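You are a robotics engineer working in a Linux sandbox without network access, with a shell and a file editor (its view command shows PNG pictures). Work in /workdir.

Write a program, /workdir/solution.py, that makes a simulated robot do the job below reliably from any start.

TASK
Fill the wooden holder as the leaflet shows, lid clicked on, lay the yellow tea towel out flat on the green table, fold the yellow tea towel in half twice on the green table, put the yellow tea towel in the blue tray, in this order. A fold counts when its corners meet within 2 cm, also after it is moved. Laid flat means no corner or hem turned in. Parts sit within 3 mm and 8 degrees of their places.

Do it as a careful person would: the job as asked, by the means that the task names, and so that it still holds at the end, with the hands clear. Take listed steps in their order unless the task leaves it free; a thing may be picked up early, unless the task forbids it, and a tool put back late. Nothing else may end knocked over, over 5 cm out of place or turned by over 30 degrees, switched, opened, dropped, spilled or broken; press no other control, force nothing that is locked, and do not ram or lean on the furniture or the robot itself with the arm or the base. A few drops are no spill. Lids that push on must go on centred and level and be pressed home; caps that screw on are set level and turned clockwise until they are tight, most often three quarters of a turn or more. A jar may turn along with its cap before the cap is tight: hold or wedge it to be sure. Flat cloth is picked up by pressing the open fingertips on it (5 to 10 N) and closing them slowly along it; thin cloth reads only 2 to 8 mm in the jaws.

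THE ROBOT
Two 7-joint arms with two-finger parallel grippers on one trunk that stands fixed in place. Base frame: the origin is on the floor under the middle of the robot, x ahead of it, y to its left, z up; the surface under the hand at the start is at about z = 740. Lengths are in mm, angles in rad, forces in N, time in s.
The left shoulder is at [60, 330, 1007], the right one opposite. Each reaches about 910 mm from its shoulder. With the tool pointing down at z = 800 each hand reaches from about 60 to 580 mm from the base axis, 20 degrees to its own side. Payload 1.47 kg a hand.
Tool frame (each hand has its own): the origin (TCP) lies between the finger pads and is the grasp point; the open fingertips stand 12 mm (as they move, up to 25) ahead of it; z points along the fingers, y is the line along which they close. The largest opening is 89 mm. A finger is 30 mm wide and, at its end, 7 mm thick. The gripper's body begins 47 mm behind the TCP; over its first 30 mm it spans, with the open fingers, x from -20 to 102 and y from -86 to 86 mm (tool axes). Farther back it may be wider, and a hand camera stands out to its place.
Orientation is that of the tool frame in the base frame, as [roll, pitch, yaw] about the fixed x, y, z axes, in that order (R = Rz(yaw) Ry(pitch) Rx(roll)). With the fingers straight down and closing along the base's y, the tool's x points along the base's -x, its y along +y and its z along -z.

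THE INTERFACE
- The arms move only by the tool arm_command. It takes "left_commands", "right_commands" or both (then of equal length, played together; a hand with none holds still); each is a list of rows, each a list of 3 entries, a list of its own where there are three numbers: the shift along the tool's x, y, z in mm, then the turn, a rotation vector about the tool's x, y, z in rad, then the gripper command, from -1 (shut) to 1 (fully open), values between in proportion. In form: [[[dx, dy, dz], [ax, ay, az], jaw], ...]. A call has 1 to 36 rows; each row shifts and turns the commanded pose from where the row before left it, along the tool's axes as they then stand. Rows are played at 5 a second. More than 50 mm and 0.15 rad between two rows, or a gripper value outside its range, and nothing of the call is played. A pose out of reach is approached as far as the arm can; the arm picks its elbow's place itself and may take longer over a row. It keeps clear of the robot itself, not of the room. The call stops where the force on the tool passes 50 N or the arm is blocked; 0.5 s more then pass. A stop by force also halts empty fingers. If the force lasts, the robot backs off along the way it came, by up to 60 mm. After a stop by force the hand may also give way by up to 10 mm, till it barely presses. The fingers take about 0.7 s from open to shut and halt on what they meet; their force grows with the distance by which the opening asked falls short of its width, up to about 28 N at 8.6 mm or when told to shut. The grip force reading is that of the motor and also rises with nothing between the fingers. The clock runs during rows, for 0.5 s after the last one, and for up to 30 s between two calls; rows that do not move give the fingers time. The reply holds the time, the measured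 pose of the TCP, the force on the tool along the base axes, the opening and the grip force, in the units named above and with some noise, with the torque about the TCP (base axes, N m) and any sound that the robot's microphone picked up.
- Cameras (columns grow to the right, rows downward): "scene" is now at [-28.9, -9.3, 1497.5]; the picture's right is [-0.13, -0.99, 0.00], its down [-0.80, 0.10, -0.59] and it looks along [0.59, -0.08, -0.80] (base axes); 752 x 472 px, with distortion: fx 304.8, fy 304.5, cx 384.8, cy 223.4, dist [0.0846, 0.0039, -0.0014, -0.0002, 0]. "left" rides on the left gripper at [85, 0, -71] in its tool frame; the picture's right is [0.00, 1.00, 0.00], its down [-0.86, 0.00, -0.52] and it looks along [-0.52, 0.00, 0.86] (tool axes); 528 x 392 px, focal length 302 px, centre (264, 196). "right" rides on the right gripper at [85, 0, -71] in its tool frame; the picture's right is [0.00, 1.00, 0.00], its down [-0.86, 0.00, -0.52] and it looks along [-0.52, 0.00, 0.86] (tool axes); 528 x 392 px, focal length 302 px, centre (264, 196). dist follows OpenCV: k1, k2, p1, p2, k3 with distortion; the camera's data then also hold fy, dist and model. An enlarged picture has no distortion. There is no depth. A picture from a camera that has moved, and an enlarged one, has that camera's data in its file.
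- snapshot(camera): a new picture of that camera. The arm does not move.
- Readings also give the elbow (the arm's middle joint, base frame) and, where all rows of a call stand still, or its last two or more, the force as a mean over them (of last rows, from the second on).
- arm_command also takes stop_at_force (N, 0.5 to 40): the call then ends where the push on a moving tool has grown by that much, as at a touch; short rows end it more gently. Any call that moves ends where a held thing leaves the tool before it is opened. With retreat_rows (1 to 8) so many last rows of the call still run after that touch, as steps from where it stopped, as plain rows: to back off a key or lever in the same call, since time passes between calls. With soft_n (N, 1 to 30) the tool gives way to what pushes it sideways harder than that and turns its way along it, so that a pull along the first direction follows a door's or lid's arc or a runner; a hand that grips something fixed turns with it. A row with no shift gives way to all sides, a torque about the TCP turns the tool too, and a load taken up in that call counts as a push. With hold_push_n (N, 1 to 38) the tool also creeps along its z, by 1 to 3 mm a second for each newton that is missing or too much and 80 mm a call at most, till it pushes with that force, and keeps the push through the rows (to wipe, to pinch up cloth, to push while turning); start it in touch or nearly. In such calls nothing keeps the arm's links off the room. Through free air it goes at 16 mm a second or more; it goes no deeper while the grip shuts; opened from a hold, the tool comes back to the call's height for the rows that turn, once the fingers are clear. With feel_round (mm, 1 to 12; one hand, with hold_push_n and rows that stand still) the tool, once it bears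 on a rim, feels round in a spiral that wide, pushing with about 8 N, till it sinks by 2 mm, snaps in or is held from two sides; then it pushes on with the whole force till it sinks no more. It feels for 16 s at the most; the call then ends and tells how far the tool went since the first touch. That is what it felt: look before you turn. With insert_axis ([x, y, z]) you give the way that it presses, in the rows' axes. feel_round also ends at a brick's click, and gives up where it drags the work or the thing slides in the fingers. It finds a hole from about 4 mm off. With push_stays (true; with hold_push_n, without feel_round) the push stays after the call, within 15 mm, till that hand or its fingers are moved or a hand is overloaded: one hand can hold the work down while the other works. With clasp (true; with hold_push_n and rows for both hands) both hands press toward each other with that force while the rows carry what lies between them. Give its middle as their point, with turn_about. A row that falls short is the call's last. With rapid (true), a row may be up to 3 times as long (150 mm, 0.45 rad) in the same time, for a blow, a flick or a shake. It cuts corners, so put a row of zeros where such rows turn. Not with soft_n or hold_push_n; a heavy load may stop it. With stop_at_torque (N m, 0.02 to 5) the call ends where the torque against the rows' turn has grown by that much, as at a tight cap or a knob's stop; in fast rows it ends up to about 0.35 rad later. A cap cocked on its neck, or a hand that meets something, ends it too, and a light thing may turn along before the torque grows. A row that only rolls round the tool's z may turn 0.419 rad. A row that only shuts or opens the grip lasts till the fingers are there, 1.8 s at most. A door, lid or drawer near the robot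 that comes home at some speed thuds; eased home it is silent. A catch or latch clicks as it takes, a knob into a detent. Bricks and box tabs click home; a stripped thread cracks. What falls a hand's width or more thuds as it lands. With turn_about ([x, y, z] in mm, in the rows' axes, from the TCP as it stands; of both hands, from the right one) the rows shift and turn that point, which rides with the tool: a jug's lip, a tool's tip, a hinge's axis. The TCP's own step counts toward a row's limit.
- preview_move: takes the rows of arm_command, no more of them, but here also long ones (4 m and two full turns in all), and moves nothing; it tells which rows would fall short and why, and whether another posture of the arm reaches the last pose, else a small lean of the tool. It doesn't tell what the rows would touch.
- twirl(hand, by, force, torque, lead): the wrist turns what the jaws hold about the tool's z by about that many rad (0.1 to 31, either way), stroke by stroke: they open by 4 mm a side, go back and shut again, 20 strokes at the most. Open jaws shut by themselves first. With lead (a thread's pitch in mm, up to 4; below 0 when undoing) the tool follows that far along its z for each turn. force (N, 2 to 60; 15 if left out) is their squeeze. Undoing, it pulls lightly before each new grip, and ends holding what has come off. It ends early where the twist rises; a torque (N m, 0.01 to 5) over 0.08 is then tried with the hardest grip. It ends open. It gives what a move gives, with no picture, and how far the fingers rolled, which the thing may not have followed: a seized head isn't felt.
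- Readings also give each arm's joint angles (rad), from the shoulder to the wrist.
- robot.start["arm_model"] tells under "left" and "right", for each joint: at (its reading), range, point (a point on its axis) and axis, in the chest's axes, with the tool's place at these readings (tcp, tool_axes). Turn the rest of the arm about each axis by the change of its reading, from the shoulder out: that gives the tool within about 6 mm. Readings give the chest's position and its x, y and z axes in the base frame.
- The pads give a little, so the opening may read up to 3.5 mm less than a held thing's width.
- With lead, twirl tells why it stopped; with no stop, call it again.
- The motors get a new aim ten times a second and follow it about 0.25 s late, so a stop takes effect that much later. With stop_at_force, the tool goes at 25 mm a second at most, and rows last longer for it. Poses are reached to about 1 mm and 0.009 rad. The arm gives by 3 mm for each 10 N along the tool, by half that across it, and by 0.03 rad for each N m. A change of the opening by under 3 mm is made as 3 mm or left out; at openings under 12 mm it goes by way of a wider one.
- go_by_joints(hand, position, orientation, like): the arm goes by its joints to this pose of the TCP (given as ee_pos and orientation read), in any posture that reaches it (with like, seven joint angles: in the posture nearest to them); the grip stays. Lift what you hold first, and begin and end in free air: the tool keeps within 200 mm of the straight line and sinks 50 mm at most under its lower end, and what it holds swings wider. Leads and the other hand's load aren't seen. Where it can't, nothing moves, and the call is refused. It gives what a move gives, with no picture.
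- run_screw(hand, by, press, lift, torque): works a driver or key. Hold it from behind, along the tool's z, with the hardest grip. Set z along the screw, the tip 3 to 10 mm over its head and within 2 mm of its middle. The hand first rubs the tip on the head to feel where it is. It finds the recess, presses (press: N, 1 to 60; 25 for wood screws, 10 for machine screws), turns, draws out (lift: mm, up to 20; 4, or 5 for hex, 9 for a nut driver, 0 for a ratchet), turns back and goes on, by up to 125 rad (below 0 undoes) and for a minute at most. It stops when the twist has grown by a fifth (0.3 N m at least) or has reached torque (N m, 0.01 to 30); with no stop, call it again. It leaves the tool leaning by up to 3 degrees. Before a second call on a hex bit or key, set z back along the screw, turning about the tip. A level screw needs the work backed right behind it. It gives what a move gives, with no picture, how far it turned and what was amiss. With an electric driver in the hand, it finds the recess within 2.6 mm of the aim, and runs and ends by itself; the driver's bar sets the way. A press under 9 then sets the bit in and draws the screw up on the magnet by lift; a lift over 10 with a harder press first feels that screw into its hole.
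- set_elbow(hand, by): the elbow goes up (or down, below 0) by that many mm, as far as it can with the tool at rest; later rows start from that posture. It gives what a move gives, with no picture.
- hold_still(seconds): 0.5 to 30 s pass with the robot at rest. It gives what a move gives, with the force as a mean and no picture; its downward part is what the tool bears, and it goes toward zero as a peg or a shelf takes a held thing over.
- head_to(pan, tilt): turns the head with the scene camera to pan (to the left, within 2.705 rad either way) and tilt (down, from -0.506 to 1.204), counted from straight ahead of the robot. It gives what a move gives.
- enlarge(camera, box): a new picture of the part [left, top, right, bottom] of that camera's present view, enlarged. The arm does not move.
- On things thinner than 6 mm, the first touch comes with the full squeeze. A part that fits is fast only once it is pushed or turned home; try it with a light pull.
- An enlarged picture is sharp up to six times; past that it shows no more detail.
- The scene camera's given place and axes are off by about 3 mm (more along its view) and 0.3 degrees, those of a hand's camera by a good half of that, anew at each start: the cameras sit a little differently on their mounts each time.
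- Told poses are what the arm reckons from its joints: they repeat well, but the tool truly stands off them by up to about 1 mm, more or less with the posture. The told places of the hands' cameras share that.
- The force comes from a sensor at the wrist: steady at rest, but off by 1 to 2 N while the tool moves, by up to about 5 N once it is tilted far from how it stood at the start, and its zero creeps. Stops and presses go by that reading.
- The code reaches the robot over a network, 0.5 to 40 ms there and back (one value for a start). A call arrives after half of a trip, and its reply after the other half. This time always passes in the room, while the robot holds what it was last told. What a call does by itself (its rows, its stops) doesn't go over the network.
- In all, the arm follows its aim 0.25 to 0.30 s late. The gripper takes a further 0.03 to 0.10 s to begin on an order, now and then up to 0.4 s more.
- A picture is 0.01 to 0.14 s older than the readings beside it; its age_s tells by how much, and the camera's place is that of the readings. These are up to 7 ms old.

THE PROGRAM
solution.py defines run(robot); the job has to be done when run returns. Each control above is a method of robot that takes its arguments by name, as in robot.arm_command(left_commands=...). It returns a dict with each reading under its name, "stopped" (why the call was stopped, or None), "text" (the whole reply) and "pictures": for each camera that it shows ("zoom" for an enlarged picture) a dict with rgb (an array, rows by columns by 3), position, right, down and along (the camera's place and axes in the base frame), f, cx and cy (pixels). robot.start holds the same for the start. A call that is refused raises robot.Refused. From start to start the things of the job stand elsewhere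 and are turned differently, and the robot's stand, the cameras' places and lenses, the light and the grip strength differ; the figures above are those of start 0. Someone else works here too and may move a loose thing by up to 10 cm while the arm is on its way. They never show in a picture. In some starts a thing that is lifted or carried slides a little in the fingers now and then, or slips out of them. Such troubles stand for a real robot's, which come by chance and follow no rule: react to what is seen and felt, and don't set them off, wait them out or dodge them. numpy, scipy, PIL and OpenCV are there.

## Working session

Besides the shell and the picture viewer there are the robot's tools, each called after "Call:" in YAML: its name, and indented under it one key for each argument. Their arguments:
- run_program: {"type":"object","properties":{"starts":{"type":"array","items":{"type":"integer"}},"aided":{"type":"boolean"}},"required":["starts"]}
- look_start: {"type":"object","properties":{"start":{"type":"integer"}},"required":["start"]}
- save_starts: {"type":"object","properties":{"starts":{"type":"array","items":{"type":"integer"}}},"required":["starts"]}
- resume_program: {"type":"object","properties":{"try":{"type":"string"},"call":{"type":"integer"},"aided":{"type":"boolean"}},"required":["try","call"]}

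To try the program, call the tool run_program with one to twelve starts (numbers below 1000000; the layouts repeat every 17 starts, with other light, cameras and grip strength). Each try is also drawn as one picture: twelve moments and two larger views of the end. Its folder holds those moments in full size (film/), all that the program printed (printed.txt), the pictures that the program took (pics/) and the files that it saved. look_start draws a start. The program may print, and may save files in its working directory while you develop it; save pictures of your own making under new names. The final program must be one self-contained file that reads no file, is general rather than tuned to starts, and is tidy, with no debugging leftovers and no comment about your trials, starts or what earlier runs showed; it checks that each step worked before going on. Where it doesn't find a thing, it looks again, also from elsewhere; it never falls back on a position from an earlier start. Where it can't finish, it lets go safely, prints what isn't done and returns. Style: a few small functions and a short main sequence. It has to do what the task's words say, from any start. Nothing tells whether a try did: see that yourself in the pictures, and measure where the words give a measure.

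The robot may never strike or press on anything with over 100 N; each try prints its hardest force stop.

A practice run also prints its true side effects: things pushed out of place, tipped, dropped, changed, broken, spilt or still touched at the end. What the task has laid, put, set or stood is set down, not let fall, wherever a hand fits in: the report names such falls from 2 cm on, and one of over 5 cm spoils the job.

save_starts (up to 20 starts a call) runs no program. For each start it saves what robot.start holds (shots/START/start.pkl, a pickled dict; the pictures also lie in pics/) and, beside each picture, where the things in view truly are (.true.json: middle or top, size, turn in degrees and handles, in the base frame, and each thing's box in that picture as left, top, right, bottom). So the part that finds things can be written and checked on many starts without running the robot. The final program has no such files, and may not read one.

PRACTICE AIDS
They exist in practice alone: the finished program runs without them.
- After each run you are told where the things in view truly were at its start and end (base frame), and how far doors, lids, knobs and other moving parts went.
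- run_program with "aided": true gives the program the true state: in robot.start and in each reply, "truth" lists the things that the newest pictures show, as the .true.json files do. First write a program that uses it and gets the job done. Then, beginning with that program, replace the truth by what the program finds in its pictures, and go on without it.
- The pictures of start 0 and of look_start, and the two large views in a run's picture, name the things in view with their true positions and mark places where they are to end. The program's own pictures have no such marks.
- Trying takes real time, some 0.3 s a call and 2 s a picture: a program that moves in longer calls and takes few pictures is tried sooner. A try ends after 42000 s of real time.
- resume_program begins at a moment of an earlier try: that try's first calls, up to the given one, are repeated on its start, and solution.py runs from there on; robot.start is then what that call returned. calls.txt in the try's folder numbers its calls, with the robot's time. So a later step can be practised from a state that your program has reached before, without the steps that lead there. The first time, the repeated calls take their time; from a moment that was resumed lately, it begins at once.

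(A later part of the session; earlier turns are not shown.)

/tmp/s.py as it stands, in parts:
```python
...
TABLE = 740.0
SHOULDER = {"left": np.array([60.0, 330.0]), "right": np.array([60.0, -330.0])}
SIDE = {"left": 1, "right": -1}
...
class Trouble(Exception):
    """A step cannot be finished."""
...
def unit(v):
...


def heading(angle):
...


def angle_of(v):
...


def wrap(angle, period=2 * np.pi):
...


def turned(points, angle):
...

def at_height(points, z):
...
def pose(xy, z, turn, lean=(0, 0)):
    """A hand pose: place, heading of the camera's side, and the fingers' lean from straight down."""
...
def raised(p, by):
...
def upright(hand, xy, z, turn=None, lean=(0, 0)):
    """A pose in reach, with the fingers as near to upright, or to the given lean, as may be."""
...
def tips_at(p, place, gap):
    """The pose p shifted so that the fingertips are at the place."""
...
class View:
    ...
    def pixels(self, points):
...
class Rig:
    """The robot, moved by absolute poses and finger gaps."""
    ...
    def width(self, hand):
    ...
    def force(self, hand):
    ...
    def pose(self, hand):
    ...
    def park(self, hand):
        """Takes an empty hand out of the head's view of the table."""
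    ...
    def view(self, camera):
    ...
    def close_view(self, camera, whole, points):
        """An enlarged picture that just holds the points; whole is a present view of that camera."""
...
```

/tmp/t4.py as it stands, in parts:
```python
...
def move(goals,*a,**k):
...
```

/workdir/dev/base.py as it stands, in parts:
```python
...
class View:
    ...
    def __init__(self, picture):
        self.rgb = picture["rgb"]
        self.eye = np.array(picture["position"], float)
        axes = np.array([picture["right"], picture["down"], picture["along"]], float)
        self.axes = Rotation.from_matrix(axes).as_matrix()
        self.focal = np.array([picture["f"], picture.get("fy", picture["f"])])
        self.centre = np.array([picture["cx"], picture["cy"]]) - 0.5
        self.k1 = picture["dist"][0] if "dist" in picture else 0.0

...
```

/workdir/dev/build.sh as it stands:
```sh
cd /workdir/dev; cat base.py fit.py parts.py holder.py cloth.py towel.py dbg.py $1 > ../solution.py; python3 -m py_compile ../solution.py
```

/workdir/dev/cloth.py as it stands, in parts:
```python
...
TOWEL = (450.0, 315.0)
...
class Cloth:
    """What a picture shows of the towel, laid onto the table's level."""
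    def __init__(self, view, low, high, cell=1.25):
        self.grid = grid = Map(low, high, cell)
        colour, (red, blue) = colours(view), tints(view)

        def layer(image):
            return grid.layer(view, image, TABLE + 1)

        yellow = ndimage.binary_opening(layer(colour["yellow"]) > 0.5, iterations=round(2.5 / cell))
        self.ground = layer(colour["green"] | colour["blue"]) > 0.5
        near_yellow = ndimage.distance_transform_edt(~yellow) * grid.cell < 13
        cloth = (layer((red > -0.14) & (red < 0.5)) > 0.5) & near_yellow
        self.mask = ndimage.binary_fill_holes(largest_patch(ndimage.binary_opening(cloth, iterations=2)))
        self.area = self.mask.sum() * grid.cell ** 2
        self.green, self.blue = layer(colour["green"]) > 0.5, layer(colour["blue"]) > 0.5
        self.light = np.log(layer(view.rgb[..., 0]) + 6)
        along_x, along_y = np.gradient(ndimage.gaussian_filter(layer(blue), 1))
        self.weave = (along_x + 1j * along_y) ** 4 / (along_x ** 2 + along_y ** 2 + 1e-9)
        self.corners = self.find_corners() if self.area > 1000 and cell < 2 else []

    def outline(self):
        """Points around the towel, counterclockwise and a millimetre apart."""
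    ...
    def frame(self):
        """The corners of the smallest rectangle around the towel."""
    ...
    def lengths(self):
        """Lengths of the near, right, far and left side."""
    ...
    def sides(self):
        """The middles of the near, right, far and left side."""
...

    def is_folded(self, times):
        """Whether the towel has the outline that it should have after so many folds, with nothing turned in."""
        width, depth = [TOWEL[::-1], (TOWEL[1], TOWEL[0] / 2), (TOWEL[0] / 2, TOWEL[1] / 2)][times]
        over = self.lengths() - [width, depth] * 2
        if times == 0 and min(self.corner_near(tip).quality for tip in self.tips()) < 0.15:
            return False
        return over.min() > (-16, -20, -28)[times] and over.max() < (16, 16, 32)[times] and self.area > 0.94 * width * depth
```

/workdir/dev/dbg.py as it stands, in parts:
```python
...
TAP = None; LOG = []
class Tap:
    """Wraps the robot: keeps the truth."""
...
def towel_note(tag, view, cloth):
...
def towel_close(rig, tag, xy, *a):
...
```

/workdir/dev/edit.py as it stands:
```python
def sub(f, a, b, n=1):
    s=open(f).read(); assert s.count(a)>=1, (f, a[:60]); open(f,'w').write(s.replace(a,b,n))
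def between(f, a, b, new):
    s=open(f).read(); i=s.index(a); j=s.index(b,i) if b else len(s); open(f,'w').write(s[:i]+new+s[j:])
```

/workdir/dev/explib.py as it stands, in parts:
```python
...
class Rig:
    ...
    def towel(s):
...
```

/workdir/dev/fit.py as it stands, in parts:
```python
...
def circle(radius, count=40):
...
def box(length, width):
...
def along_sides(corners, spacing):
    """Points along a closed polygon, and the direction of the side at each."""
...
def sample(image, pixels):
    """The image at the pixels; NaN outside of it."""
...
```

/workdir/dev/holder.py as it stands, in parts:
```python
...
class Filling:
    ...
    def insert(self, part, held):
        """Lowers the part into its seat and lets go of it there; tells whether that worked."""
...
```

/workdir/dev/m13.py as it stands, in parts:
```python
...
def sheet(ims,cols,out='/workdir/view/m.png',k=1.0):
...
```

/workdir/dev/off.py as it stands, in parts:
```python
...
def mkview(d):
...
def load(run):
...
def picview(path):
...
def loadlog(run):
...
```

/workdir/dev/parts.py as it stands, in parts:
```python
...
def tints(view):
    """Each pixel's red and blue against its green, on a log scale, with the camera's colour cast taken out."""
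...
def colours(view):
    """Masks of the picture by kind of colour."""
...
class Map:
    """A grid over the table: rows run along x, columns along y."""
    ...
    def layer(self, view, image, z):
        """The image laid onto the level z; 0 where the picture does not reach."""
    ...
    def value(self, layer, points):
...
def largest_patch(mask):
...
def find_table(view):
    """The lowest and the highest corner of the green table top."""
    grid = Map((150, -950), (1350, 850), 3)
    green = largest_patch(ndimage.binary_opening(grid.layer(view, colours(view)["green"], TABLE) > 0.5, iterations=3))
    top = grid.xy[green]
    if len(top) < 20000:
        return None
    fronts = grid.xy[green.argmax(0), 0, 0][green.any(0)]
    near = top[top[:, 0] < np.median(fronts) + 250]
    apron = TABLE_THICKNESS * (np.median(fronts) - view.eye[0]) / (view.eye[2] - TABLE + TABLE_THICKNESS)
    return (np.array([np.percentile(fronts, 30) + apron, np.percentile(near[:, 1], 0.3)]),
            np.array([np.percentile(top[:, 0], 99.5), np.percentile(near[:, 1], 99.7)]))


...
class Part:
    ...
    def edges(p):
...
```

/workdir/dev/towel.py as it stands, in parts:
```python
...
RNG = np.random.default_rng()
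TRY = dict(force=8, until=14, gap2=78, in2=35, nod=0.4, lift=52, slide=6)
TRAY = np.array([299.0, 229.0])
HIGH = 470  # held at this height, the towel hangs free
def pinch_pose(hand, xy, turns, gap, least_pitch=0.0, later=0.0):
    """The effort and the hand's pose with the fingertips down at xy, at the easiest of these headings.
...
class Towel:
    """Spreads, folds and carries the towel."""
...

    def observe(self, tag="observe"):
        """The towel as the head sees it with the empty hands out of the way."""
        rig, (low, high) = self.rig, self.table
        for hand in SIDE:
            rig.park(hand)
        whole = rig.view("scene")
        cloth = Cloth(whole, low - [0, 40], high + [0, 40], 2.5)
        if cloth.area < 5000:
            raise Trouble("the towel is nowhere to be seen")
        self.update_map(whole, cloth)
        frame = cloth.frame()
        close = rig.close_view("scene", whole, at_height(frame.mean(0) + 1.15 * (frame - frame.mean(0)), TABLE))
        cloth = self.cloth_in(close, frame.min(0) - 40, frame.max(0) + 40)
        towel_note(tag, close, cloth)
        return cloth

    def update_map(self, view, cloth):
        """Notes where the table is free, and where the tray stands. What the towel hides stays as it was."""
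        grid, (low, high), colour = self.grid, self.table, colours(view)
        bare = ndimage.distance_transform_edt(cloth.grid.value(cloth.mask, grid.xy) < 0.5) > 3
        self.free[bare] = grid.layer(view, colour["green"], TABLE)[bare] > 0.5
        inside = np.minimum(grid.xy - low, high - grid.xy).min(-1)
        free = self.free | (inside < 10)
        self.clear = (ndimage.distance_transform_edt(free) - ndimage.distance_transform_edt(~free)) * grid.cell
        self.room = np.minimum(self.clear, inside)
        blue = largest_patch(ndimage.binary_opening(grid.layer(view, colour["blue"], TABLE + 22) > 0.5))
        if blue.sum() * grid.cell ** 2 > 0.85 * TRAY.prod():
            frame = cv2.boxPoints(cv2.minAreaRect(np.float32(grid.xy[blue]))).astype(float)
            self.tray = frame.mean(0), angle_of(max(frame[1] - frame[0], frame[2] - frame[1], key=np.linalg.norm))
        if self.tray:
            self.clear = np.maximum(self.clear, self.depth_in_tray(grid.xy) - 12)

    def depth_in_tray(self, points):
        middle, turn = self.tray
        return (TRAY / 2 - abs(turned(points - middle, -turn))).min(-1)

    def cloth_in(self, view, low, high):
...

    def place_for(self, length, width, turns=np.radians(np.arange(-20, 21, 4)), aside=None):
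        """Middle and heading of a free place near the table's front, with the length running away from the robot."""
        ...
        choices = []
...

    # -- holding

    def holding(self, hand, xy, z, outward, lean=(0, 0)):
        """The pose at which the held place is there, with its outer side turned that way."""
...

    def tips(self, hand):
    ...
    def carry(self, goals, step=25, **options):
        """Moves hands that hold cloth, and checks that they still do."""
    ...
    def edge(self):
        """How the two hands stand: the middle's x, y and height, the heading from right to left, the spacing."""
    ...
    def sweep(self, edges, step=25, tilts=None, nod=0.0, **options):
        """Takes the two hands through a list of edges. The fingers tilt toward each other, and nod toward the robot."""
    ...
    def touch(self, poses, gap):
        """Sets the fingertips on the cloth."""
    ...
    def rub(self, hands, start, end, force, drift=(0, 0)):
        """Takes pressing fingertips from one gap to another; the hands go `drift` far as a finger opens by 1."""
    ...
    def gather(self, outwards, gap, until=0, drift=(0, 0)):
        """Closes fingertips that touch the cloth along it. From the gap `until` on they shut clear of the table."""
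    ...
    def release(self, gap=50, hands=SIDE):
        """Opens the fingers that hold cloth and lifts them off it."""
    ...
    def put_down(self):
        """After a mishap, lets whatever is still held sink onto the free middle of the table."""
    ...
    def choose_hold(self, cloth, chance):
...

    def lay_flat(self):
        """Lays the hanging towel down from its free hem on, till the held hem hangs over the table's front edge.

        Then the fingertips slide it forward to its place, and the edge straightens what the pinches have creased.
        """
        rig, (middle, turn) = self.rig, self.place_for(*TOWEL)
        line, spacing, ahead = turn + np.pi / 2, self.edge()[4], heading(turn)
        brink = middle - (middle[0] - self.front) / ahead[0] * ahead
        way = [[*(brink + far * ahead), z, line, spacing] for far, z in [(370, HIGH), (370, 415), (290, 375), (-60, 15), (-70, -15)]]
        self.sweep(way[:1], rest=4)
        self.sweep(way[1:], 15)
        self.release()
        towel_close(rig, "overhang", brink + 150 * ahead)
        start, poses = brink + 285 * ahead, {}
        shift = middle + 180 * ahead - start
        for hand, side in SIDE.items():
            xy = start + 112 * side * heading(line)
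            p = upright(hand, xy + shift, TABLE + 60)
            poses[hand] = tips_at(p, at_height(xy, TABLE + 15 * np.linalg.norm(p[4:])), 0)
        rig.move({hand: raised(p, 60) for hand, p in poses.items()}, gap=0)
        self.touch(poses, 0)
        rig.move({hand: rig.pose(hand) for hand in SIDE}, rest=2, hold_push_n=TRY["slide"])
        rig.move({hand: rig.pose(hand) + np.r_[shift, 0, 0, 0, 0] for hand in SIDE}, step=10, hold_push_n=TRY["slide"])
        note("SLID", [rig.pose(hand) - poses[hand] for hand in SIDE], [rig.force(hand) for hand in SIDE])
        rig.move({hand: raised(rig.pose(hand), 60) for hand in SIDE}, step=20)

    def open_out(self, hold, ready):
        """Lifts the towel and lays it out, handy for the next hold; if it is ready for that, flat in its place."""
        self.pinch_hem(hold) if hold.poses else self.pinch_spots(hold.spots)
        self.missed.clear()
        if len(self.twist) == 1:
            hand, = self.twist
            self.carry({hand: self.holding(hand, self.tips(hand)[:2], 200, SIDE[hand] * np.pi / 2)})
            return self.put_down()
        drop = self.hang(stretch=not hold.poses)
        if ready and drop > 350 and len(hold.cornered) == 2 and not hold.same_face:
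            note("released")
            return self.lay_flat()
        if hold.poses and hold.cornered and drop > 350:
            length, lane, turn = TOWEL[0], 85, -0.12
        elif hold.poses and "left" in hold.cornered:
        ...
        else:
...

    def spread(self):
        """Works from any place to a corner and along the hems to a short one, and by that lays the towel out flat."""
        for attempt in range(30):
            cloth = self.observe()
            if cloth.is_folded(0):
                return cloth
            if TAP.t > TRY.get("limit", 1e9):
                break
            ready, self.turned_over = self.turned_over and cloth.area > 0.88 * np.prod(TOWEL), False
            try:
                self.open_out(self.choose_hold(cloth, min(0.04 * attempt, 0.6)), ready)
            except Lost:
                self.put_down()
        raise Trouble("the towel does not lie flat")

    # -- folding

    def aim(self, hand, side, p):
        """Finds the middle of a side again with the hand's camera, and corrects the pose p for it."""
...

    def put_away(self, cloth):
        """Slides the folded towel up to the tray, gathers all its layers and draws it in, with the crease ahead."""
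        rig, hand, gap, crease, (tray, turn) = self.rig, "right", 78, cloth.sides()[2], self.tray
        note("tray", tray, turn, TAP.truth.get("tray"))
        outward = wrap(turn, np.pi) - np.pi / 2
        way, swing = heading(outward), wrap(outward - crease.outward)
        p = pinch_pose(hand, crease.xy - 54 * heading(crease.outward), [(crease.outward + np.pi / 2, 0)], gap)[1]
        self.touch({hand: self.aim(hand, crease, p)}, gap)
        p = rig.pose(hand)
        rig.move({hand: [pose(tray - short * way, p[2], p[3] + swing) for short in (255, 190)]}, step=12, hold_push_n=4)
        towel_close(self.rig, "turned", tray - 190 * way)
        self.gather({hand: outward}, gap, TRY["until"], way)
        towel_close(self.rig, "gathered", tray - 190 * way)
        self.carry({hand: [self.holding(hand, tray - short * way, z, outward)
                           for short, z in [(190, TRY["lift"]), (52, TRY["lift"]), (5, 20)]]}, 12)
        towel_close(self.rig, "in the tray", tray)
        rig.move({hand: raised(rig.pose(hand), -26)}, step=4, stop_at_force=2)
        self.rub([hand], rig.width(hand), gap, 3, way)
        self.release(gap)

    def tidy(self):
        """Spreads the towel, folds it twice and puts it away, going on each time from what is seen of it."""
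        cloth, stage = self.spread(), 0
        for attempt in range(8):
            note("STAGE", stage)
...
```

View /workdir/view/m.png

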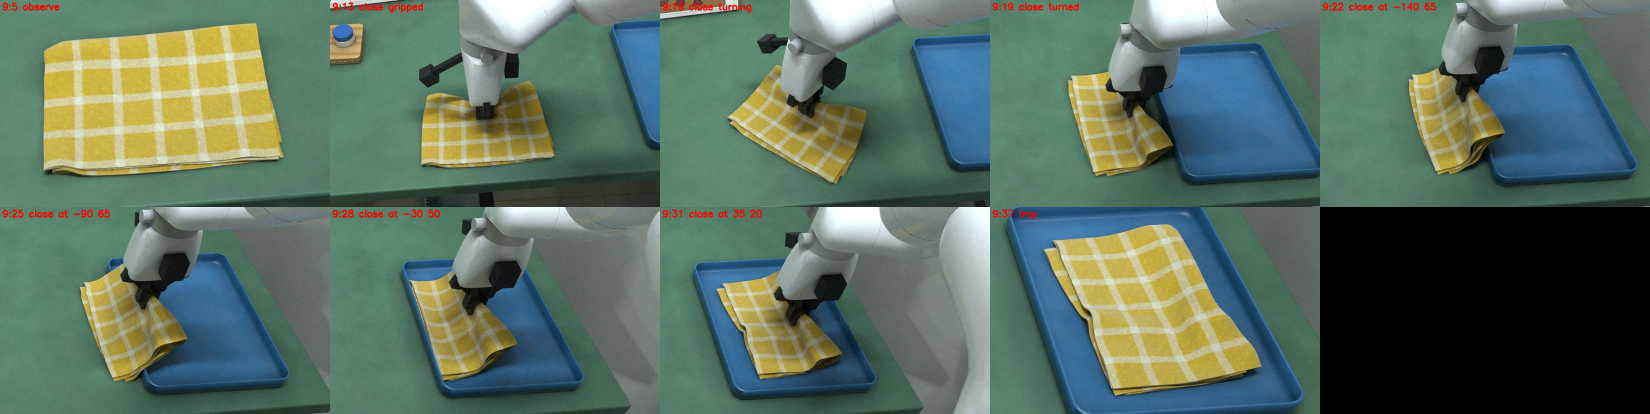

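```bash
cd /workdir; cp dev/towel.py dev/towel6.py; python3 - <<'E'
import sys; sys.path.insert(0,'dev')
from edit import *
T='dev/towel.py'; C='dev/cloth.py'
sub('dev/parts.py','np.percentile(fronts, 30) + apron,','np.percentile(fronts, 30) + apron + 5,')
sub(T,'''        for hand in SIDE:
            rig.park(hand)
        whole =''','''        self.clear_hands()
        whole =''')
sub(T,'''    def observe(self, tag''','''    def clear_hands(self):
        """Parks the hands. The farther one goes first, since its arm may be passing over the other."""
        for hand in sorted(SIDE, key=lambda hand: -self.rig.pose(hand)[0]):
            self.rig.park(hand)

    def observe(self, tag''')
between(T,'    def place_for(','    # -- holding','''    def leeway(self, middles, turn, length, width):
        """How far rectangles with these middles stay from things and from the table's edges."""
        points = np.stack(np.meshgrid(np.linspace(-0.5, 0.5, 25) * length, np.linspace(-0.5, 0.5, 13) * width), -1)
        return self.grid.value(self.room, np.reshape(middles, (-1, 1, 2)) + turned(points.reshape(-1, 2), turn)).min(1)

    def place_for(self, length, width, turns=np.radians(np.arange(-12, 13, 2)), aside=None):
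        """Middle and heading of a free place near the table's front, with the length running away from the robot."""
        middles = Map((self.front + length / 2, -250), (self.front + length / 2 + 90, 250), 5).xy.reshape(-1, 2)
        choices = []
        for turn in turns:
            clear = self.leeway(middles, turn, length, width)
            score = np.minimum(clear, 20) + 0.15 * np.minimum(clear, 50) - 0.2 * middles[:, 0] - 30 * abs(turn)
            score -= 0.03 * abs(middles[:, 1] + 200 * turn) if aside is None else 0.06 * abs(middles[:, 1] - aside)
            choices.append((score.max(), middles[score.argmax()], turn, clear[score.argmax()]))
        note("place", *max(choices, key=lambda choice: choice[0])[1:])
        return max(choices, key=lambda choice: choice[0])[1:3]

    def make_room(self):
        """Where the open towel would not fit beside the tray, nudges the tray's end that stands out a little aside."""
        if self.leeway(*self.place_for(*TOWEL), *TOWEL)[0] < 15:
            rig, hand, (middle, turn) = self.rig, "right", self.tray
            lever = np.clip(350 * turn, -100, 100)
            start, end = middle + turned([[lever, -78], [lever, -134 - 0.15 * abs(lever)]], turn)
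            p = tips_at(upright(hand, end, TABLE + 60, turn), at_height(start, TABLE + 14), 0)
            rig.move({hand: [raised(p, 120), raised(p, 30)]}, gap=0, rest=1)
            if not rig.move({hand: p}, step=8, stop_at_force=4):
                rig.move({hand: p + np.r_[end - start, 0, 0, 0, 0]}, step=6, stop_at_force=15)
            note("NUDGED", self.tray, rig.pose(hand) - p, rig.force(hand))
            self.clear_hands()

''')
sub(T,'''self.tray = frame.mean(0), angle_of(max(frame[1] - frame[0], frame[2] - frame[1], key=np.linalg.norm))''',
'''long_side = max(frame[1] - frame[0], frame[2] - frame[1], key=np.linalg.norm)
            self.tray = frame.mean(0), wrap(angle_of(long_side), np.pi)''')
sub(T,"outward = wrap(turn, np.pi) - np.pi / 2","outward = turn - np.pi / 2")
between(T,'    def lay_flat(','    def open_out(','''    def lay_flat(self):
        """Lays the hanging towel down from its free hem on, till the held hem hangs over the table's front edge.

        When it is slid forward from there, the edge straightens what the pinches have creased.
        """
        middle, turn = self.place_for(*TOWEL)
        line, spacing, ahead = turn + np.pi / 2, self.edge()[4], heading(turn)
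        brink = middle - (middle[0] - self.front) / ahead[0] * ahead
        end = (-70, -15) if self.front > 310 else (-55, 25)  # the trunk leaves less room before a near table
        way = [[*(brink + far * ahead), z, line, spacing] for far, z in [(370, HIGH), (370, 415), (290, 375), (-50, 26), end]]
        self.sweep(way[:1], rest=4)
        self.sweep(way[1:], 15)
        self.release()

    def slide(self, cloth):
        """Slides the open towel to its place, under the shut fingertips of both hands."""
        rig, (old, turn), (new, goal) = self.rig, cloth.lie(), self.place_for(*TOWEL)
        ahead, poses, shifts = np.clip((new - old)[0], -TRY["ahead"], TRY["ahead"]), {}, {}
        for hand, side in SIDE.items():
            start, end = old + turned([ahead, 112 * side], turn), new + turned([ahead, 112 * side], goal)
            p = upright(hand, max(start, end, key=lambda xy: np.linalg.norm(xy - SHOULDER[hand])), TABLE + 60)
            poses[hand] = tips_at(p, at_height(start, TABLE + 15 * np.linalg.norm(p[4:])), 0)
            shifts[hand] = np.r_[end - start, 0, goal - turn, 0, 0]
        rig.move({hand: [raised(p, 130), raised(p, 40)] for hand, p in poses.items()}, gap=0)
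        self.touch(poses, 0)
        rig.move({hand: rig.pose(hand) for hand in SIDE}, rest=2, hold_push_n=TRY["slide"])
        rig.move({hand: rig.pose(hand) + shifts[hand] for hand in SIDE}, step=10, hold_push_n=TRY["slide"])
        note("SLID", new - old, goal - turn, [rig.pose(hand) - poses[hand] for hand in SIDE], [rig.force(hand) for hand in SIDE], [p[4] for p in poses.values()])
        rig.move({hand: raised(rig.pose(hand), 60) for hand in SIDE}, step=20)

    def settle(self):
        """Looks at the towel, and slides it to its place if it lies open but over the edge or against something."""
        cloth = self.observe()
        for _ in range(3):
            if not cloth.is_open(self.front) or self.leeway(*cloth.lie(), *TOWEL)[0] > 4:
                break
            self.slide(cloth)
            cloth = self.observe()
        return cloth

''')
between(T,'    def spread(','    # -- folding','''    def spread(self):
        """Works from any place to a corner and along the hems to a short one, and by that lays the towel out flat."""
        for attempt in range(40):
            try:
                cloth = self.settle()
                if cloth.is_folded(0) and cloth.tips()[:, 0].min() > self.front + 3:
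                    return cloth
                if TAP.t > TRY.get("limit", 1e9):
                    break
                ready, self.turned_over = self.turned_over and cloth.area > 0.88 * np.prod(TOWEL), False
                self.open_out(self.choose_hold(cloth, min(0.04 * attempt, 0.6)), ready)
            except Lost:
                self.put_down()
        raise Trouble("the towel does not lie flat")

''')
sub(T,'slide=6)','slide=8, ahead=75)')
sub(C,'''    def is_folded(''','''    def lie(self):
        """Middle and heading of the open towel, going by its far hem and its long sides."""
        near, far = self.tips().reshape(2, 2, 2).mean(1)
        return far - TOWEL[0] / 2 * unit(far - near), angle_of(far - near)

    def is_open(self, front):
        """Whether the towel lies open lengthwise; its near hem may hang over the table's front edge."""
        near, right, far, left = self.lengths()
        least = np.where(self.tips()[:2, 0] < front + 8, 300, TOWEL[0] - 16)
        wide = abs(far - TOWEL[1]) < 18 and abs(near - TOWEL[1]) < 30
        return wide and ([left, right] > least).all() and self.area > 0.95 * TOWEL[1] * (left + right) / 2

    def is_folded(''')
E
cat > /tmp/t7.py <<'E'
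import sys; sys.path.insert(0,'/workdir/dev')
from off import *
import re
def note(*a): pass
import off; off.note=note
seen=set()
for run in sorted(glob.glob('/workdir/runs/039*'))+sorted(glob.glob('/workdir/runs/03[34]*')):
    txt=open(run+'/notes.txt').read(); s=int(run.split('start')[1])
    m=re.search(r'scene error \[(.*?)\]',txt)
    if not m: continue
    err=np.array(m[1].split(),float)
    f=sorted(glob.glob(run+'/pics/*_scene.png'))
    v=picview(f[2]); v.eye-=err; tb=find_table(v)
    t=Towel(None,tb,pose((600,300),740,0)); c=Cloth(v,tb[0]-[0,40],tb[1]+[0,40],2.5); t.update_map(v,c)
    m,a=t.place_for(*TOWEL)
    print(s%17,s,tb[0][0].round(),m-[tb[0][0],0],round(np.degrees(a)),t.leeway(m,a,*TOWEL).round(),t.tray and np.round(t.tray[1],2))
E
python3 /tmp/t7.py | sort -n; grep -h "FOLD1" runs/03[349]*/notes.txt | sed 's/\[\[.*open//' | cut -c1-160
```

```text
0 51 373.0 [ 245. -105.] 0 [20.] 0.15
0 68 370.0 [ 245. -115.] 0 [20.] 0.14
0 85 372.0 [ 245. -120.] 0 [20.] 0.15
1 52 323.0 [225. -15.] 0 [-10.] -0.28
1 69 323.0 [225. -10.] 0 [-13.] -0.29
1 86 322.0 [225. -10.] -2 [-11.] -0.29
2 53 367.0 [285. -55.] -8 [9.] -0.43
2 87 373.0 [295. -60.] -12 [19.] -0.41
3 54 273.0 [ 245. -135.] 0 [20.] 0.1
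3 88 270.0 [ 245. -135.] 0 [20.] 0.09
4 55 422.0 [225.  20.] -2 [-11.] -0.31
4 72 422.0 [225.  50.] 0 [-11.] -0.31
4 89 426.0 [230.  25.] 0 [-10.] -0.3
5 56 423.0 [ 235. -100.] 0 [8.] 0.05
6 57 273.0 [235. -35.] -4 [-3.] -0.44
6 74 273.0 [225. -40.] -2 [-5.] -0.44
6 91 279.0 [235. -30.] -4 [-3.] -0.44
7 58 326.0 [240. -45.] 0 [8.] -0.15
7 92 323.0 [235. -45.] 0 [8.] -0.16
8 59 276.0 [250. -25.] 8 [4.] 0.14
9 60 423.0 [ 245. -175.] 0 [17.] 0.0
9 77 423.0 [235. -20.] 0 [8.] 0.0
9 94 426.0 [ 240. -130.] 0 [15.] -0.02
10 61 426.0 [ 245. -220.] 0 [20.] -0.08
10 78 423.0 [ 245. -220.] 0 [20.] -0.09
11 62 423.0 [230. -95.] 0 [5.] 0.34
12 97 323.0 [235. -60.] 4 [-0.] 0.3
13 81 270.0 [ 235. -155.] 0 [6.] -0.02
13 98 270.0 [ 235. -155.] 0 [8.] -0.02
14 82 373.0 [ 240. -130.] 0 [7.] 0.0
15 100 426.0 [ 245. -185.] 0 [20.] -0.05
15 83 426.0 [ 245. -190.] 0 [20.] -0.05
16 84 375.0 [ 235. -105.] 2 [-4.] 0.29
[485 870s] FOLD1 area 76 [314. 232. 316. 234.] [0.83, 0.83, 0.78, 0.75]  0.5 top 756.0 sides [314.   7. 316.   6.] diag [314. 315.]
[530 948s] FOLD1 area 72 [316. 226. 295. 228.] [0.8, 0.77, 0.77, 0.73, 0.04]  0.5 top 757.0 sides [314.   6. 314.   6.] diag [313. 315.]
[403 709s] FOLD1 area 73 [318. 223. 312. 225.] [0.8, 0.8, 0.76, 0.67]  0.51 top 748.0 sides [314.   6. 315.   8.] diag [320. 310.]
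[515 886s] FOLD1 area 71 [318. 222. 290. 223.] [0.83, 0.73, 0.62, 0.5, 0.04]  0.49 top 761.0 sides [303.  18. 316.  10.] diag [320. 298.]
[353 612s] FOLD1 area 73 [317. 225. 313. 220.] [0.81, 0.8, 0.68, 0.31]  0.51 top 753.0 sides [313.   4. 303.  17.] diag [317. 300.]
[483 808s] FOLD1 area 72 [314. 224. 305. 222.] [0.75, 0.75, 0.69, 0.34, 0.04]  0.5 top 754.0 sides [307.   9. 301.  19.] diag [315. 293.]
[409 722s] FOLD1 area 73 [315. 225. 314. 230.] [0.75, 0.7, 0.66, 0.66]  0.51 top 749.0 sides [317.   4. 314.   2.] diag [313. 318.]
[607 1113s] FOLD1 area 80 [313. 226. 316. 253.] [0.7, 0.6, 0.57, 0.39, 0.09]  0.54 top 757.0 sides [315.  50. 318.  29.] diag [346. 287.]
[683 1292s] FOLD1 area 79 [311. 231. 316. 253.] [0.66, 0.63, 0.61, 0.39, 0.05]  0.53 top 756.0 sides [319.  46. 314.  18.] diag [296. 337.]
[508 950s] FOLD1 area 73 [322. 223. 304. 227.] [0.82, 0.75, 0.64, 0.05]  0.51 top 753.0 sides [316.   8. 319.   6.] diag [324. 311.]
[416 812s] FOLD1 area 74 [317. 227. 316. 226.] [0.77, 0.77, 0.76, 0.73]  0.51 top 747.0 sides [314.   7. 317.   6.] diag [319. 312.]
[495 986s] FOLD1 area 77 [334. 231. 314. 218.] [0.91, 0.4, 0.35, 0.05, 0.05]  0.52 top 755.0 sides [315.  24. 318.  24.] diag [337. 296.]
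[343 601s] FOLD1 area 73 [312. 227. 313. 226.] [0.74, 0.74, 0.73, 0.62]  0.51 top 747.0 sides [316.   2. 315.   3.] diag [317. 314.]
[577 1126s] FOLD1 area 74 [314. 225. 308. 230.] [0.84, 0.76, 0.67, 0.18]  0.51 top 764.0 sides [314.   6. 316.   4.] diag [319. 311.]
```

```bash
cd /workdir; cat > /tmp/t7.py <<'E'
import sys; sys.path.insert(0,'/workdir/dev')
from m13 import *
import re,json
def note(*a): pass
import off; off.note=note
ims=[]
for run in sorted(glob.glob('/workdir/runs/039*'))+sorted(glob.glob('/workdir/runs/03[34]*')):
    txt=open(run+'/notes.txt').read(); s=int(run.split('start')[1])
    m=re.search(r'scene error \[(.*?)\]',txt)
    if not m: continue
    err=np.array(m[1].split(),float)
    L=[d for d in loadlog(os.path.basename(run)) if d['tag']=='observe']
    if not L: continue
    zs=[z for z in sorted(glob.glob(run+'/pics/*_zoom.json')) if json.load(open(z))['position'][2]>1400 and abs(json.load(open(z))['f']-L[0]['focal'][0])<1e-3]
    f=[x for x in sorted(glob.glob(run+'/pics/*_scene.png')) if x<zs[0]][-1]
    v=picview(f); v.eye-=err; tb=find_table(v)
    t=Towel(None,tb,pose((600,300),740,0)); c=Cloth(v,tb[0]-[0,40],tb[1]+[0,40],2.5); t.update_map(v,c)
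    m,a=t.place_for(*TOWEL); g=t.grid
    print(s%17,s,tb[0][0].round(),m-[tb[0][0],0],round(np.degrees(a)),t.leeway(m,a,*TOWEL).round(),t.tray and np.round(t.tray[1],2))
    if s>=85:
        im=np.uint8(np.nan_to_num(sample(v.rgb,v.pixels(at_height(g.xy,741)))))[...,::-1].copy(); im[t.room<0]//=2
        cv2.polylines(im,[np.int32((turned(box(*TOWEL),a)+m-g.low)/g.cell)[:,::-1]],True,(0,0,255),1)
        im=im[::-1,::-1].copy(); cv2.putText(im,f'{s%17}',(3,14),0,.5,(255,255,255),1); ims.append(im)
sheet(ims,4,k=1.2)
E
python3 /tmp/t7.py | sort -n
```

```text
0 51 376.0 [ 245. -115.] 0 [20.] 0.15
0 68 370.0 [ 245. -115.] 0 [20.] 0.14
0 85 372.0 [ 245. -120.] 0 [20.] 0.15
1 52 323.0 [225. -15.] 0 [-12.] -0.28
1 69 323.0 [225. -10.] 0 [-14.] -0.29
1 86 322.0 [225. -10.] -2 [-11.] -0.29
2 53 367.0 [270. -50.] -12 [17.] -0.43
2 87 373.0 [275. -55.] -12 [19.] -0.42
3 54 273.0 [ 245. -105.] 0 [20.] 0.1
3 88 270.0 [ 245. -105.] 0 [20.] 0.09
4 55 422.0 [235.  25.] 0 [6.] -0.31
4 72 422.0 [235.  30.] 0 [9.] -0.31
4 89 426.0 [235.  25.] 0 [10.] -0.31
5 56 423.0 [245. -75.] -2 [10.] 0.04
6 57 273.0 [265. -30.] -8 [6.] -0.44
6 74 273.0 [255. -30.] -8 [6.] -0.44
6 91 279.0 [250. -25.] -8 [5.] -0.44
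7 58 326.0 [245. -30.] 0 [20.] -0.15
7 92 323.0 [240. -35.] 0 [9.] -0.15
8 59 276.0 [235.   0.] 0 [10.] 0.14
9 60 423.0 [ 240. -135.] 0 [15.] 0.0
9 77 423.0 [ 245. -175.] 0 [17.] -0.02
9 94 429.0 [ 240. -165.] 0 [15.] -0.02
10 61 426.0 [ 245. -235.] 0 [20.] -0.08
10 78 423.0 [ 245. -225.] 0 [20.] -0.08
11 62 423.0 [ 235. -135.] 0 [10.] 0.34
12 97 323.0 [225.   0.] 0 [-0.] 0.3
13 81 270.0 [ 235. -145.] 0 [8.] -0.02
13 98 270.0 [ 235. -155.] 0 [9.] -0.02
14 82 373.0 [ 235. -105.] 0 [7.] 0.0
15 100 426.0 [ 245. -220.] 0 [20.] -0.05
15 83 426.0 [ 245. -185.] 0 [20.] -0.06
16 84 378.0 [ 225. -100.] 0 [-1.] 0.28
```

View /workdir/view/m.png

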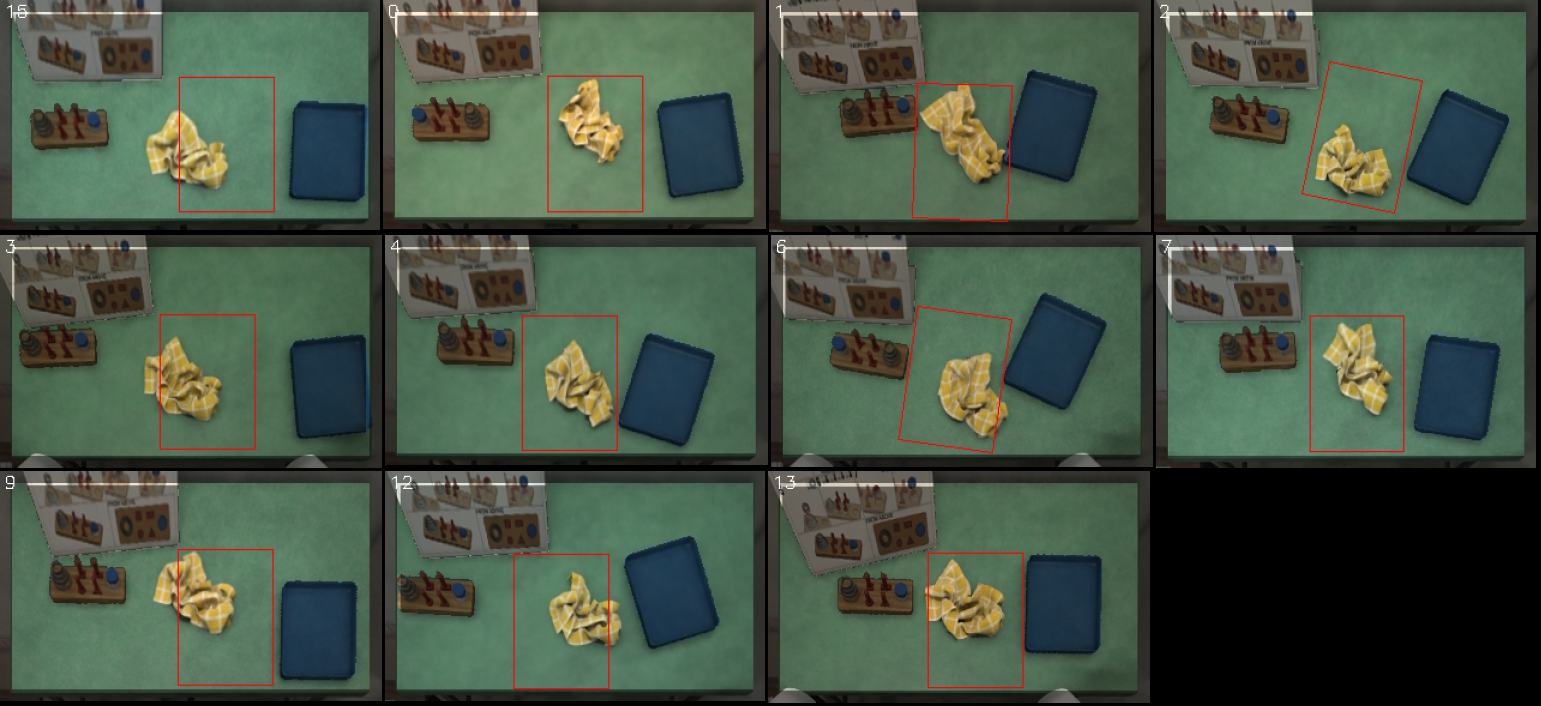

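```bash
cd /workdir; cat > /tmp/t8.py <<'E'
import sys; sys.path.insert(0,'/workdir/dev')
from m13 import *
ims=[]
for run,n in (('039_start98',367),('039_start98',465),('039_start97',553),('039_start100',583),('039_start86',363),('039_start89',471)):
    d=[d for d in loadlog(run) if d['tag']=='observe' and d['n']==n][0]
    v=mkview(d); c=Cloth(v,d['low'],d['high']); g=c.grid
    r,b=tints(v); core=ndimage.binary_erosion(c.mask,iterations=12)
    B=g.layer(v,b,741); R=g.layer(v,r,741)
    print(run,n,np.percentile(B[core],[50,90,99,99.9]),np.percentile((B-R)[core],[50,90,99,99.9]),np.array(d['truth']['own_corners']).tolist(),[round(k.quality,2) for k in c.corners])
    im=np.uint8(np.nan_to_num(sample(v.rgb,v.pixels(at_height(g.xy,741)))))[...,::-1].copy()
    im2=cv2.applyColorMap(np.uint8(np.clip((B+0.4)/0.5,0,1)*255),cv2.COLORMAP_JET)
    for p in c.outline()[::3]: cv2.circle(im,tuple(int(x) for x in ((p-g.low)/g.cell)[::-1].round()),0,(255,0,255),-1)
    ims.append(np.vstack([im[::-1,::-1][:130],im2[::-1,::-1][:130]]))
sheet(ims,3,k=1.5)
E
python3 /tmp/t8.py
```

```text
039_start98 367 [-0.71 -0.25 -0.09 -0.08] [-0.82 -0.29 -0.09 -0.07] [[300.0, -292.0, 741.0], [293.0, 21.0, 741.0], [730.0, 32.0, 745.0], [752.0, -279.0, 748.0]] [np.float64(0.81), np.float64(0.56), np.float64(0.43), np.float64(0.07), np.float64(0.03)]
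039_start98 465 [-0.7  -0.25 -0.09 -0.08] [-0.81 -0.29 -0.09 -0.07] [[308.0, -297.0, 741.0], [309.0, 15.0, 741.0], [736.0, 17.0, 743.0], [759.0, -293.0, 741.0]] [np.float64(0.82), np.float64(0.51), np.float64(0.45), np.float64(0.08), np.float64(0.03)]
039_start97 553 [-0.68 -0.24 -0.08 -0.06] [-0.79 -0.27 -0.08 -0.06] [[334.0, -182.0, 743.0], [330.0, 132.0, 741.0], [785.0, 133.0, 743.0], [786.0, -178.0, 741.0]] [np.float64(0.74), np.float64(0.71), np.float64(0.47), np.float64(0.41)]
039_start100 583 [-0.55 -0.19 -0.05 -0.04] [-0.61 -0.19 -0.04 -0.02] [[437.0, -249.0, 741.0], [397.0, 64.0, 736.0], [848.0, 122.0, 741.0], [887.0, -190.0, 742.0]] [np.float64(0.69), np.float64(0.51), np.float64(0.49), np.float64(0.22)]
039_start86 363 [-0.71 -0.26 -0.11 -0.1 ] [-0.85 -0.32 -0.11 -0.08] [[752.0, -184.0, 741.0], [774.0, 128.0, 743.0], [323.0, 167.0, 741.0], [307.0, -146.0, 750.0]] [np.float64(0.66), np.float64(0.55), np.float64(0.2), np.float64(0.07), np.float64(0.03), 0.0]
039_start89 471 [-0.65 -0.24 -0.08 -0.07] [-0.77 -0.28 -0.09 -0.07] [[421.0, 186.0, 741.0], [415.0, -127.0, 742.0], [872.0, -138.0, 741.0], [877.0, 177.0, 741.0]] [np.float64(0.76), np.float64(0.56), np.float64(0.49), np.float64(0.25)]
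```

View /workdir/view/m.png

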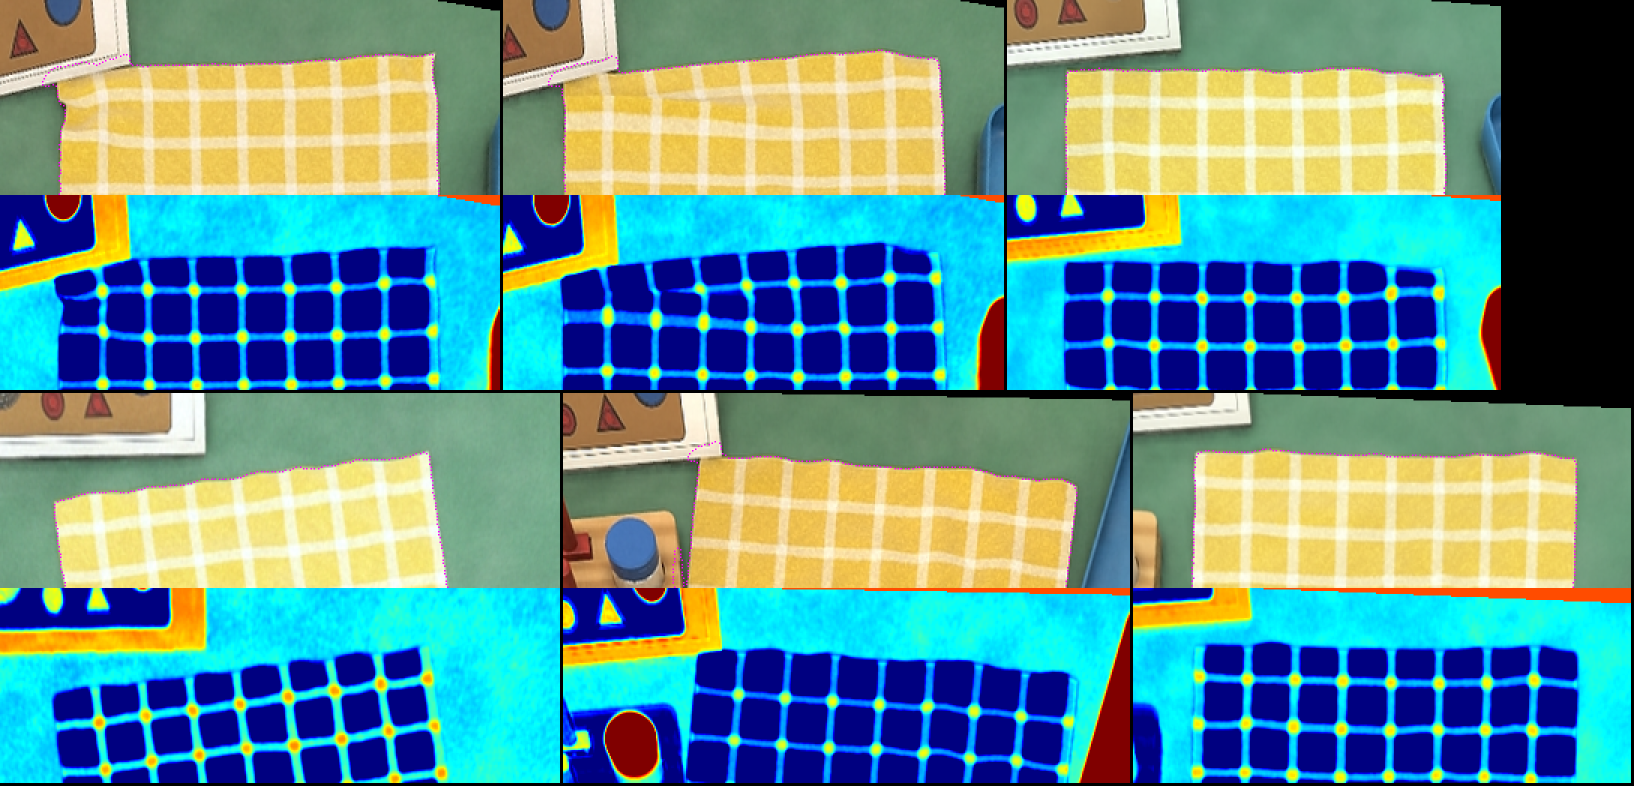

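```bash
cd /workdir; python3 - <<'E'
import sys; sys.path.insert(0,'dev')
from edit import *
T='dev/towel.py'; C='dev/cloth.py'
between(C,'        self.ground = layer(','        self.mask =','''        near_yellow = ndimage.distance_transform_edt(~yellow) * cell < 13
        white = layer((red > -0.14) & (blue > -0.14)) > 0.5
        paper = ndimage.binary_dilation(white & ~near_yellow, iterations=round(18 / cell), mask=white)
        self.ground = (layer(colour["green"] | colour["blue"]) > 0.5) | paper
        cloth = (layer((red > -0.14) & (red < 0.5)) > 0.5) & near_yellow & ~paper
''')
sub(C,'''        self.green, self.blue = layer(colour["green"]) > 0.5, layer(colour["blue"]) > 0.5
''','')
between(T,'        self.update_map(whole, cloth)','    def depth_in_tray','''        self.find_tray(whole)
        self.update_map(whole, cloth)
        frame = cloth.frame()
        close = rig.close_view("scene", whole, at_height(frame.mean(0) + 1.15 * (frame - frame.mean(0)), TABLE))
        cloth = self.cloth_in(close, frame.min(0) - 40, frame.max(0) + 40)
        self.update_map(close, cloth)
        towel_note(tag, close, cloth)
        return cloth

    def find_tray(self, view):
        """Notes where the tray stands, if the view shows about all of it."""
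        grid = self.grid
        blue = largest_patch(ndimage.binary_opening(grid.layer(view, colours(view)["blue"], TABLE + 22) > 0.5))
        if blue.sum() * grid.cell ** 2 > 0.85 * TRAY.prod():
            frame = cv2.boxPoints(cv2.minAreaRect(np.float32(grid.xy[blue]))).astype(float)
            long_side = max(frame[1] - frame[0], frame[2] - frame[1], key=np.linalg.norm)
            self.tray = frame.mean(0), wrap(angle_of(long_side), np.pi)

    def update_map(self, view, cloth):
        """Notes where the table is free. What the towel hides stays as it was."""
        grid, (low, high) = self.grid, self.table
        bare = ndimage.distance_transform_edt(cloth.grid.value(cloth.mask, grid.xy) < 0.5) > 3
        bare &= grid.layer(view, np.ones(view.rgb.shape[:2]), TABLE) > 0.5
        self.free[bare] = grid.layer(view, colours(view)["green"], TABLE)[bare] > 0.5
        inside = np.minimum(grid.xy - low, high - grid.xy).min(-1)
        free = ~ndimage.binary_opening(~self.free, np.ones((4, 4))) | (inside < 10)
        self.clear = (ndimage.distance_transform_edt(free) - ndimage.distance_transform_edt(~free)) * grid.cell
        self.room = np.minimum(self.clear, inside)
        if self.tray:  # fingers have room in the tray too
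            self.clear = np.maximum(self.clear, self.depth_in_tray(grid.xy) - 12)

''')
sub(T,'''            choices.append((score.max()''','''            score -= 0.3 * np.maximum(np.linalg.norm(middles + turned([75, 112], turn) - SHOULDER["left"], axis=1) - 780, 0)
            choices.append((score.max()''')
sub(T,'score = np.minimum(clear, 20) + 0.15 * np.minimum(clear, 50)','score = np.minimum(clear, 15) + 0.15 * np.minimum(clear, 50)')
sub(T,'''        if self.leeway(*self.place_for(*TOWEL), *TOWEL)[0] < 15:
''','''        place, slant = self.place_for(*TOWEL)
        outline = along_sides(place + turned(box(*TOWEL), slant), 10)[0]
        if self.tray and self.leeway(place, slant, *TOWEL)[0] < 14 and self.depth_in_tray(outline).max() > -22:
''')
sub(T,'''        cloth, stage = self.spread(), 0
        for attempt''','''        self.observe()
        self.make_room()
        cloth, stage = self.spread(), 0
        for attempt''')
between(T,'    def put_away(','    def tidy(','''    def put_away(self, cloth):
        """Slides the folded towel up to the tray, gathers all its layers and draws it in, with the crease ahead."""
        rig, hand, gap, crease, (tray, turn) = self.rig, "right", 78, cloth.sides()[2], self.tray
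        outward = turn - np.pi / 2
        way, swing = heading(outward), wrap(outward - crease.outward)
        p = pinch_pose(hand, crease.xy - TRY["deep"] * heading(crease.outward), [(crease.outward + np.pi / 2, 0)], gap)[1]
        self.touch({hand: self.aim(hand, crease, p)}, gap)
        p = rig.pose(hand)
        rig.move({hand: [pose(tray - short * way, p[2], p[3] + swing) for short in (255, 190)]}, step=12, hold_push_n=4)
        self.gather({hand: outward}, gap, TRY["until"], way)
        towel_close(self.rig, "gathered", tray - 190 * way)
        self.carry({hand: [self.holding(hand, tray + far * way, z, outward, nod * way) for far, z, nod in TRY["way"]]}, 12)
        towel_close(self.rig, "in the tray", tray)
        if TRY["rub"]:
            rig.move({hand: raised(rig.pose(hand), -26)}, step=4, stop_at_force=2)
            self.rub([hand], rig.width(hand), gap, TRY["rub"], way)
        self.release(TRY["open"])

''')
sub(T,'slide=8, ahead=75)','slide=8, ahead=75, deep=47, rub=0, open=60,\n           way=[(-190, 52, 0), (-60, 52, 0), (-10, 24, 0), (25, 22, 0)])')
E
cat > dev/e18.py <<'E'
def run(robot):
    robot = Tap(robot); rig = Rig(robot)
    TRY.update(V); note('VARIANT', V)
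    rig.parked = set(SIDE)
    table = find_table(rig.view('scene'))
    th = robot.truth['wooden holder']
    t = Towel(rig, table, pose(th['centre'][:2], TABLE, np.radians(th['yaw'])))
    t.put_away(t.observe('fold2')); t.observe('tray')
    note('real', time.time()-robot.t0)
V = {}
E
sed -i 's/c=Cloth(v,tb\[0\]-\[0,40\],tb\[1\]+\[0,40\],2.5); t.update_map(v,c)/c=Cloth(v,tb[0]-[0,40],tb[1]+[0,40],2.5); t.find_tray(v); t.update_map(v,c); w=mkview(L[0]); t.update_map(w,Cloth(w,L[0]["low"],L[0]["high"]))/; s/t.tray and np.round(t.tray\[1\],2))/t.depth_in_tray(along_sides(m+turned(box(*TOWEL),a),10)[0]).max().round())/' /tmp/t7.py; python3 /tmp/t7.py | sort -n | tr '\n' ';'; python3 /tmp/t8.py | cut -c1-20,200-; cat dev/var.sh; sh dev/build.sh e18.py
```

```text
0 51 376.0 [240. -60.] 0 [15.] -102.0;0 68 370.0 [240. -65.] 0 [15.] -88.0;0 85 372.0 [ 240. -110.] 0 [15.] -48.0;1 52 323.0 [225. -10.] 0 [-11.] 15.0;1 69 323.0 [225. -10.] 0 [-13.] 16.0;1 86 322.0 [225. -10.] -2 [-8.] 16.0;2 53 367.0 [270. -50.] -10 [15.] -8.0;2 87 373.0 [265. -55.] -10 [15.] -11.0;3 54 273.0 [ 240. -100.] 0 [15.] -104.0;3 88 270.0 [240. -95.] 0 [15.] -115.0;4 55 422.0 [235.  20.] 0 [10.] -4.0;4 72 422.0 [235.  30.] 0 [9.] -10.0;4 89 426.0 [235.  25.] 0 [10.] -5.0;5 56 423.0 [240. -45.] 0 [15.] -101.0;6 57 273.0 [255. -25.] -10 [6.] -3.0;6 74 273.0 [250. -30.] -8 [5.] -2.0;6 91 279.0 [250. -25.] -8 [5.] -1.0;7 58 326.0 [240. -25.] 0 [15.] -39.0;7 92 323.0 [240. -30.] 0 [15.] -33.0;8 59 276.0 [235.   0.] 0 [10.] -14.0;9 60 423.0 [ 240. -110.] 0 [15.] -82.0;9 77 423.0 [ 240. -105.] 0 [15.] -86.0;9 94 429.0 [ 240. -130.] 0 [15.] -57.0;10 61 426.0 [ 240. -150.] 0 [15.] -98.0;10 78 423.0 [ 240. -145.] 0 [15.] -88.0;11 62 423.0 [ 235. -135.] 0 [10.] -28.0;12 97 323.0 [225.   0.] 0 [-0.] -40.0;13 81 270.0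 [ 235. -155.] 0 [10.] -6.0;13 98 270.0 [ 235. -155.] 0 [10.] -7.0;14 82 373.0 [ 240. -100.] 0 [15.] -55.0;15 100 426.0 [ 240. -180.] 0 [15.] -87.0;15 83 426.0 [ 240. -175.] 0 [15.] -91.0;16 84 378.0 [ 230. -105.] 2 [-3.] 5.0;039_start98 367 [-0.p.float64(0.43), np.float64(0.17)]
039_start98 465 [-0.p.float64(0.51), np.float64(0.45)]
039_start97 553 [-0. np.float64(0.47), np.float64(0.41)]
039_start100 583 [-0 np.float64(0.49), np.float64(0.22)]
039_start86 363 [-0. np.float64(0.49), np.float64(0.2), np.float64(0.02), 0.0]
039_start89 471 [-0. np.float64(0.49), np.float64(0.25)]
sh /workdir/dev/build.sh $1; echo "V.update($2)" >> /workdir/solution.py
```

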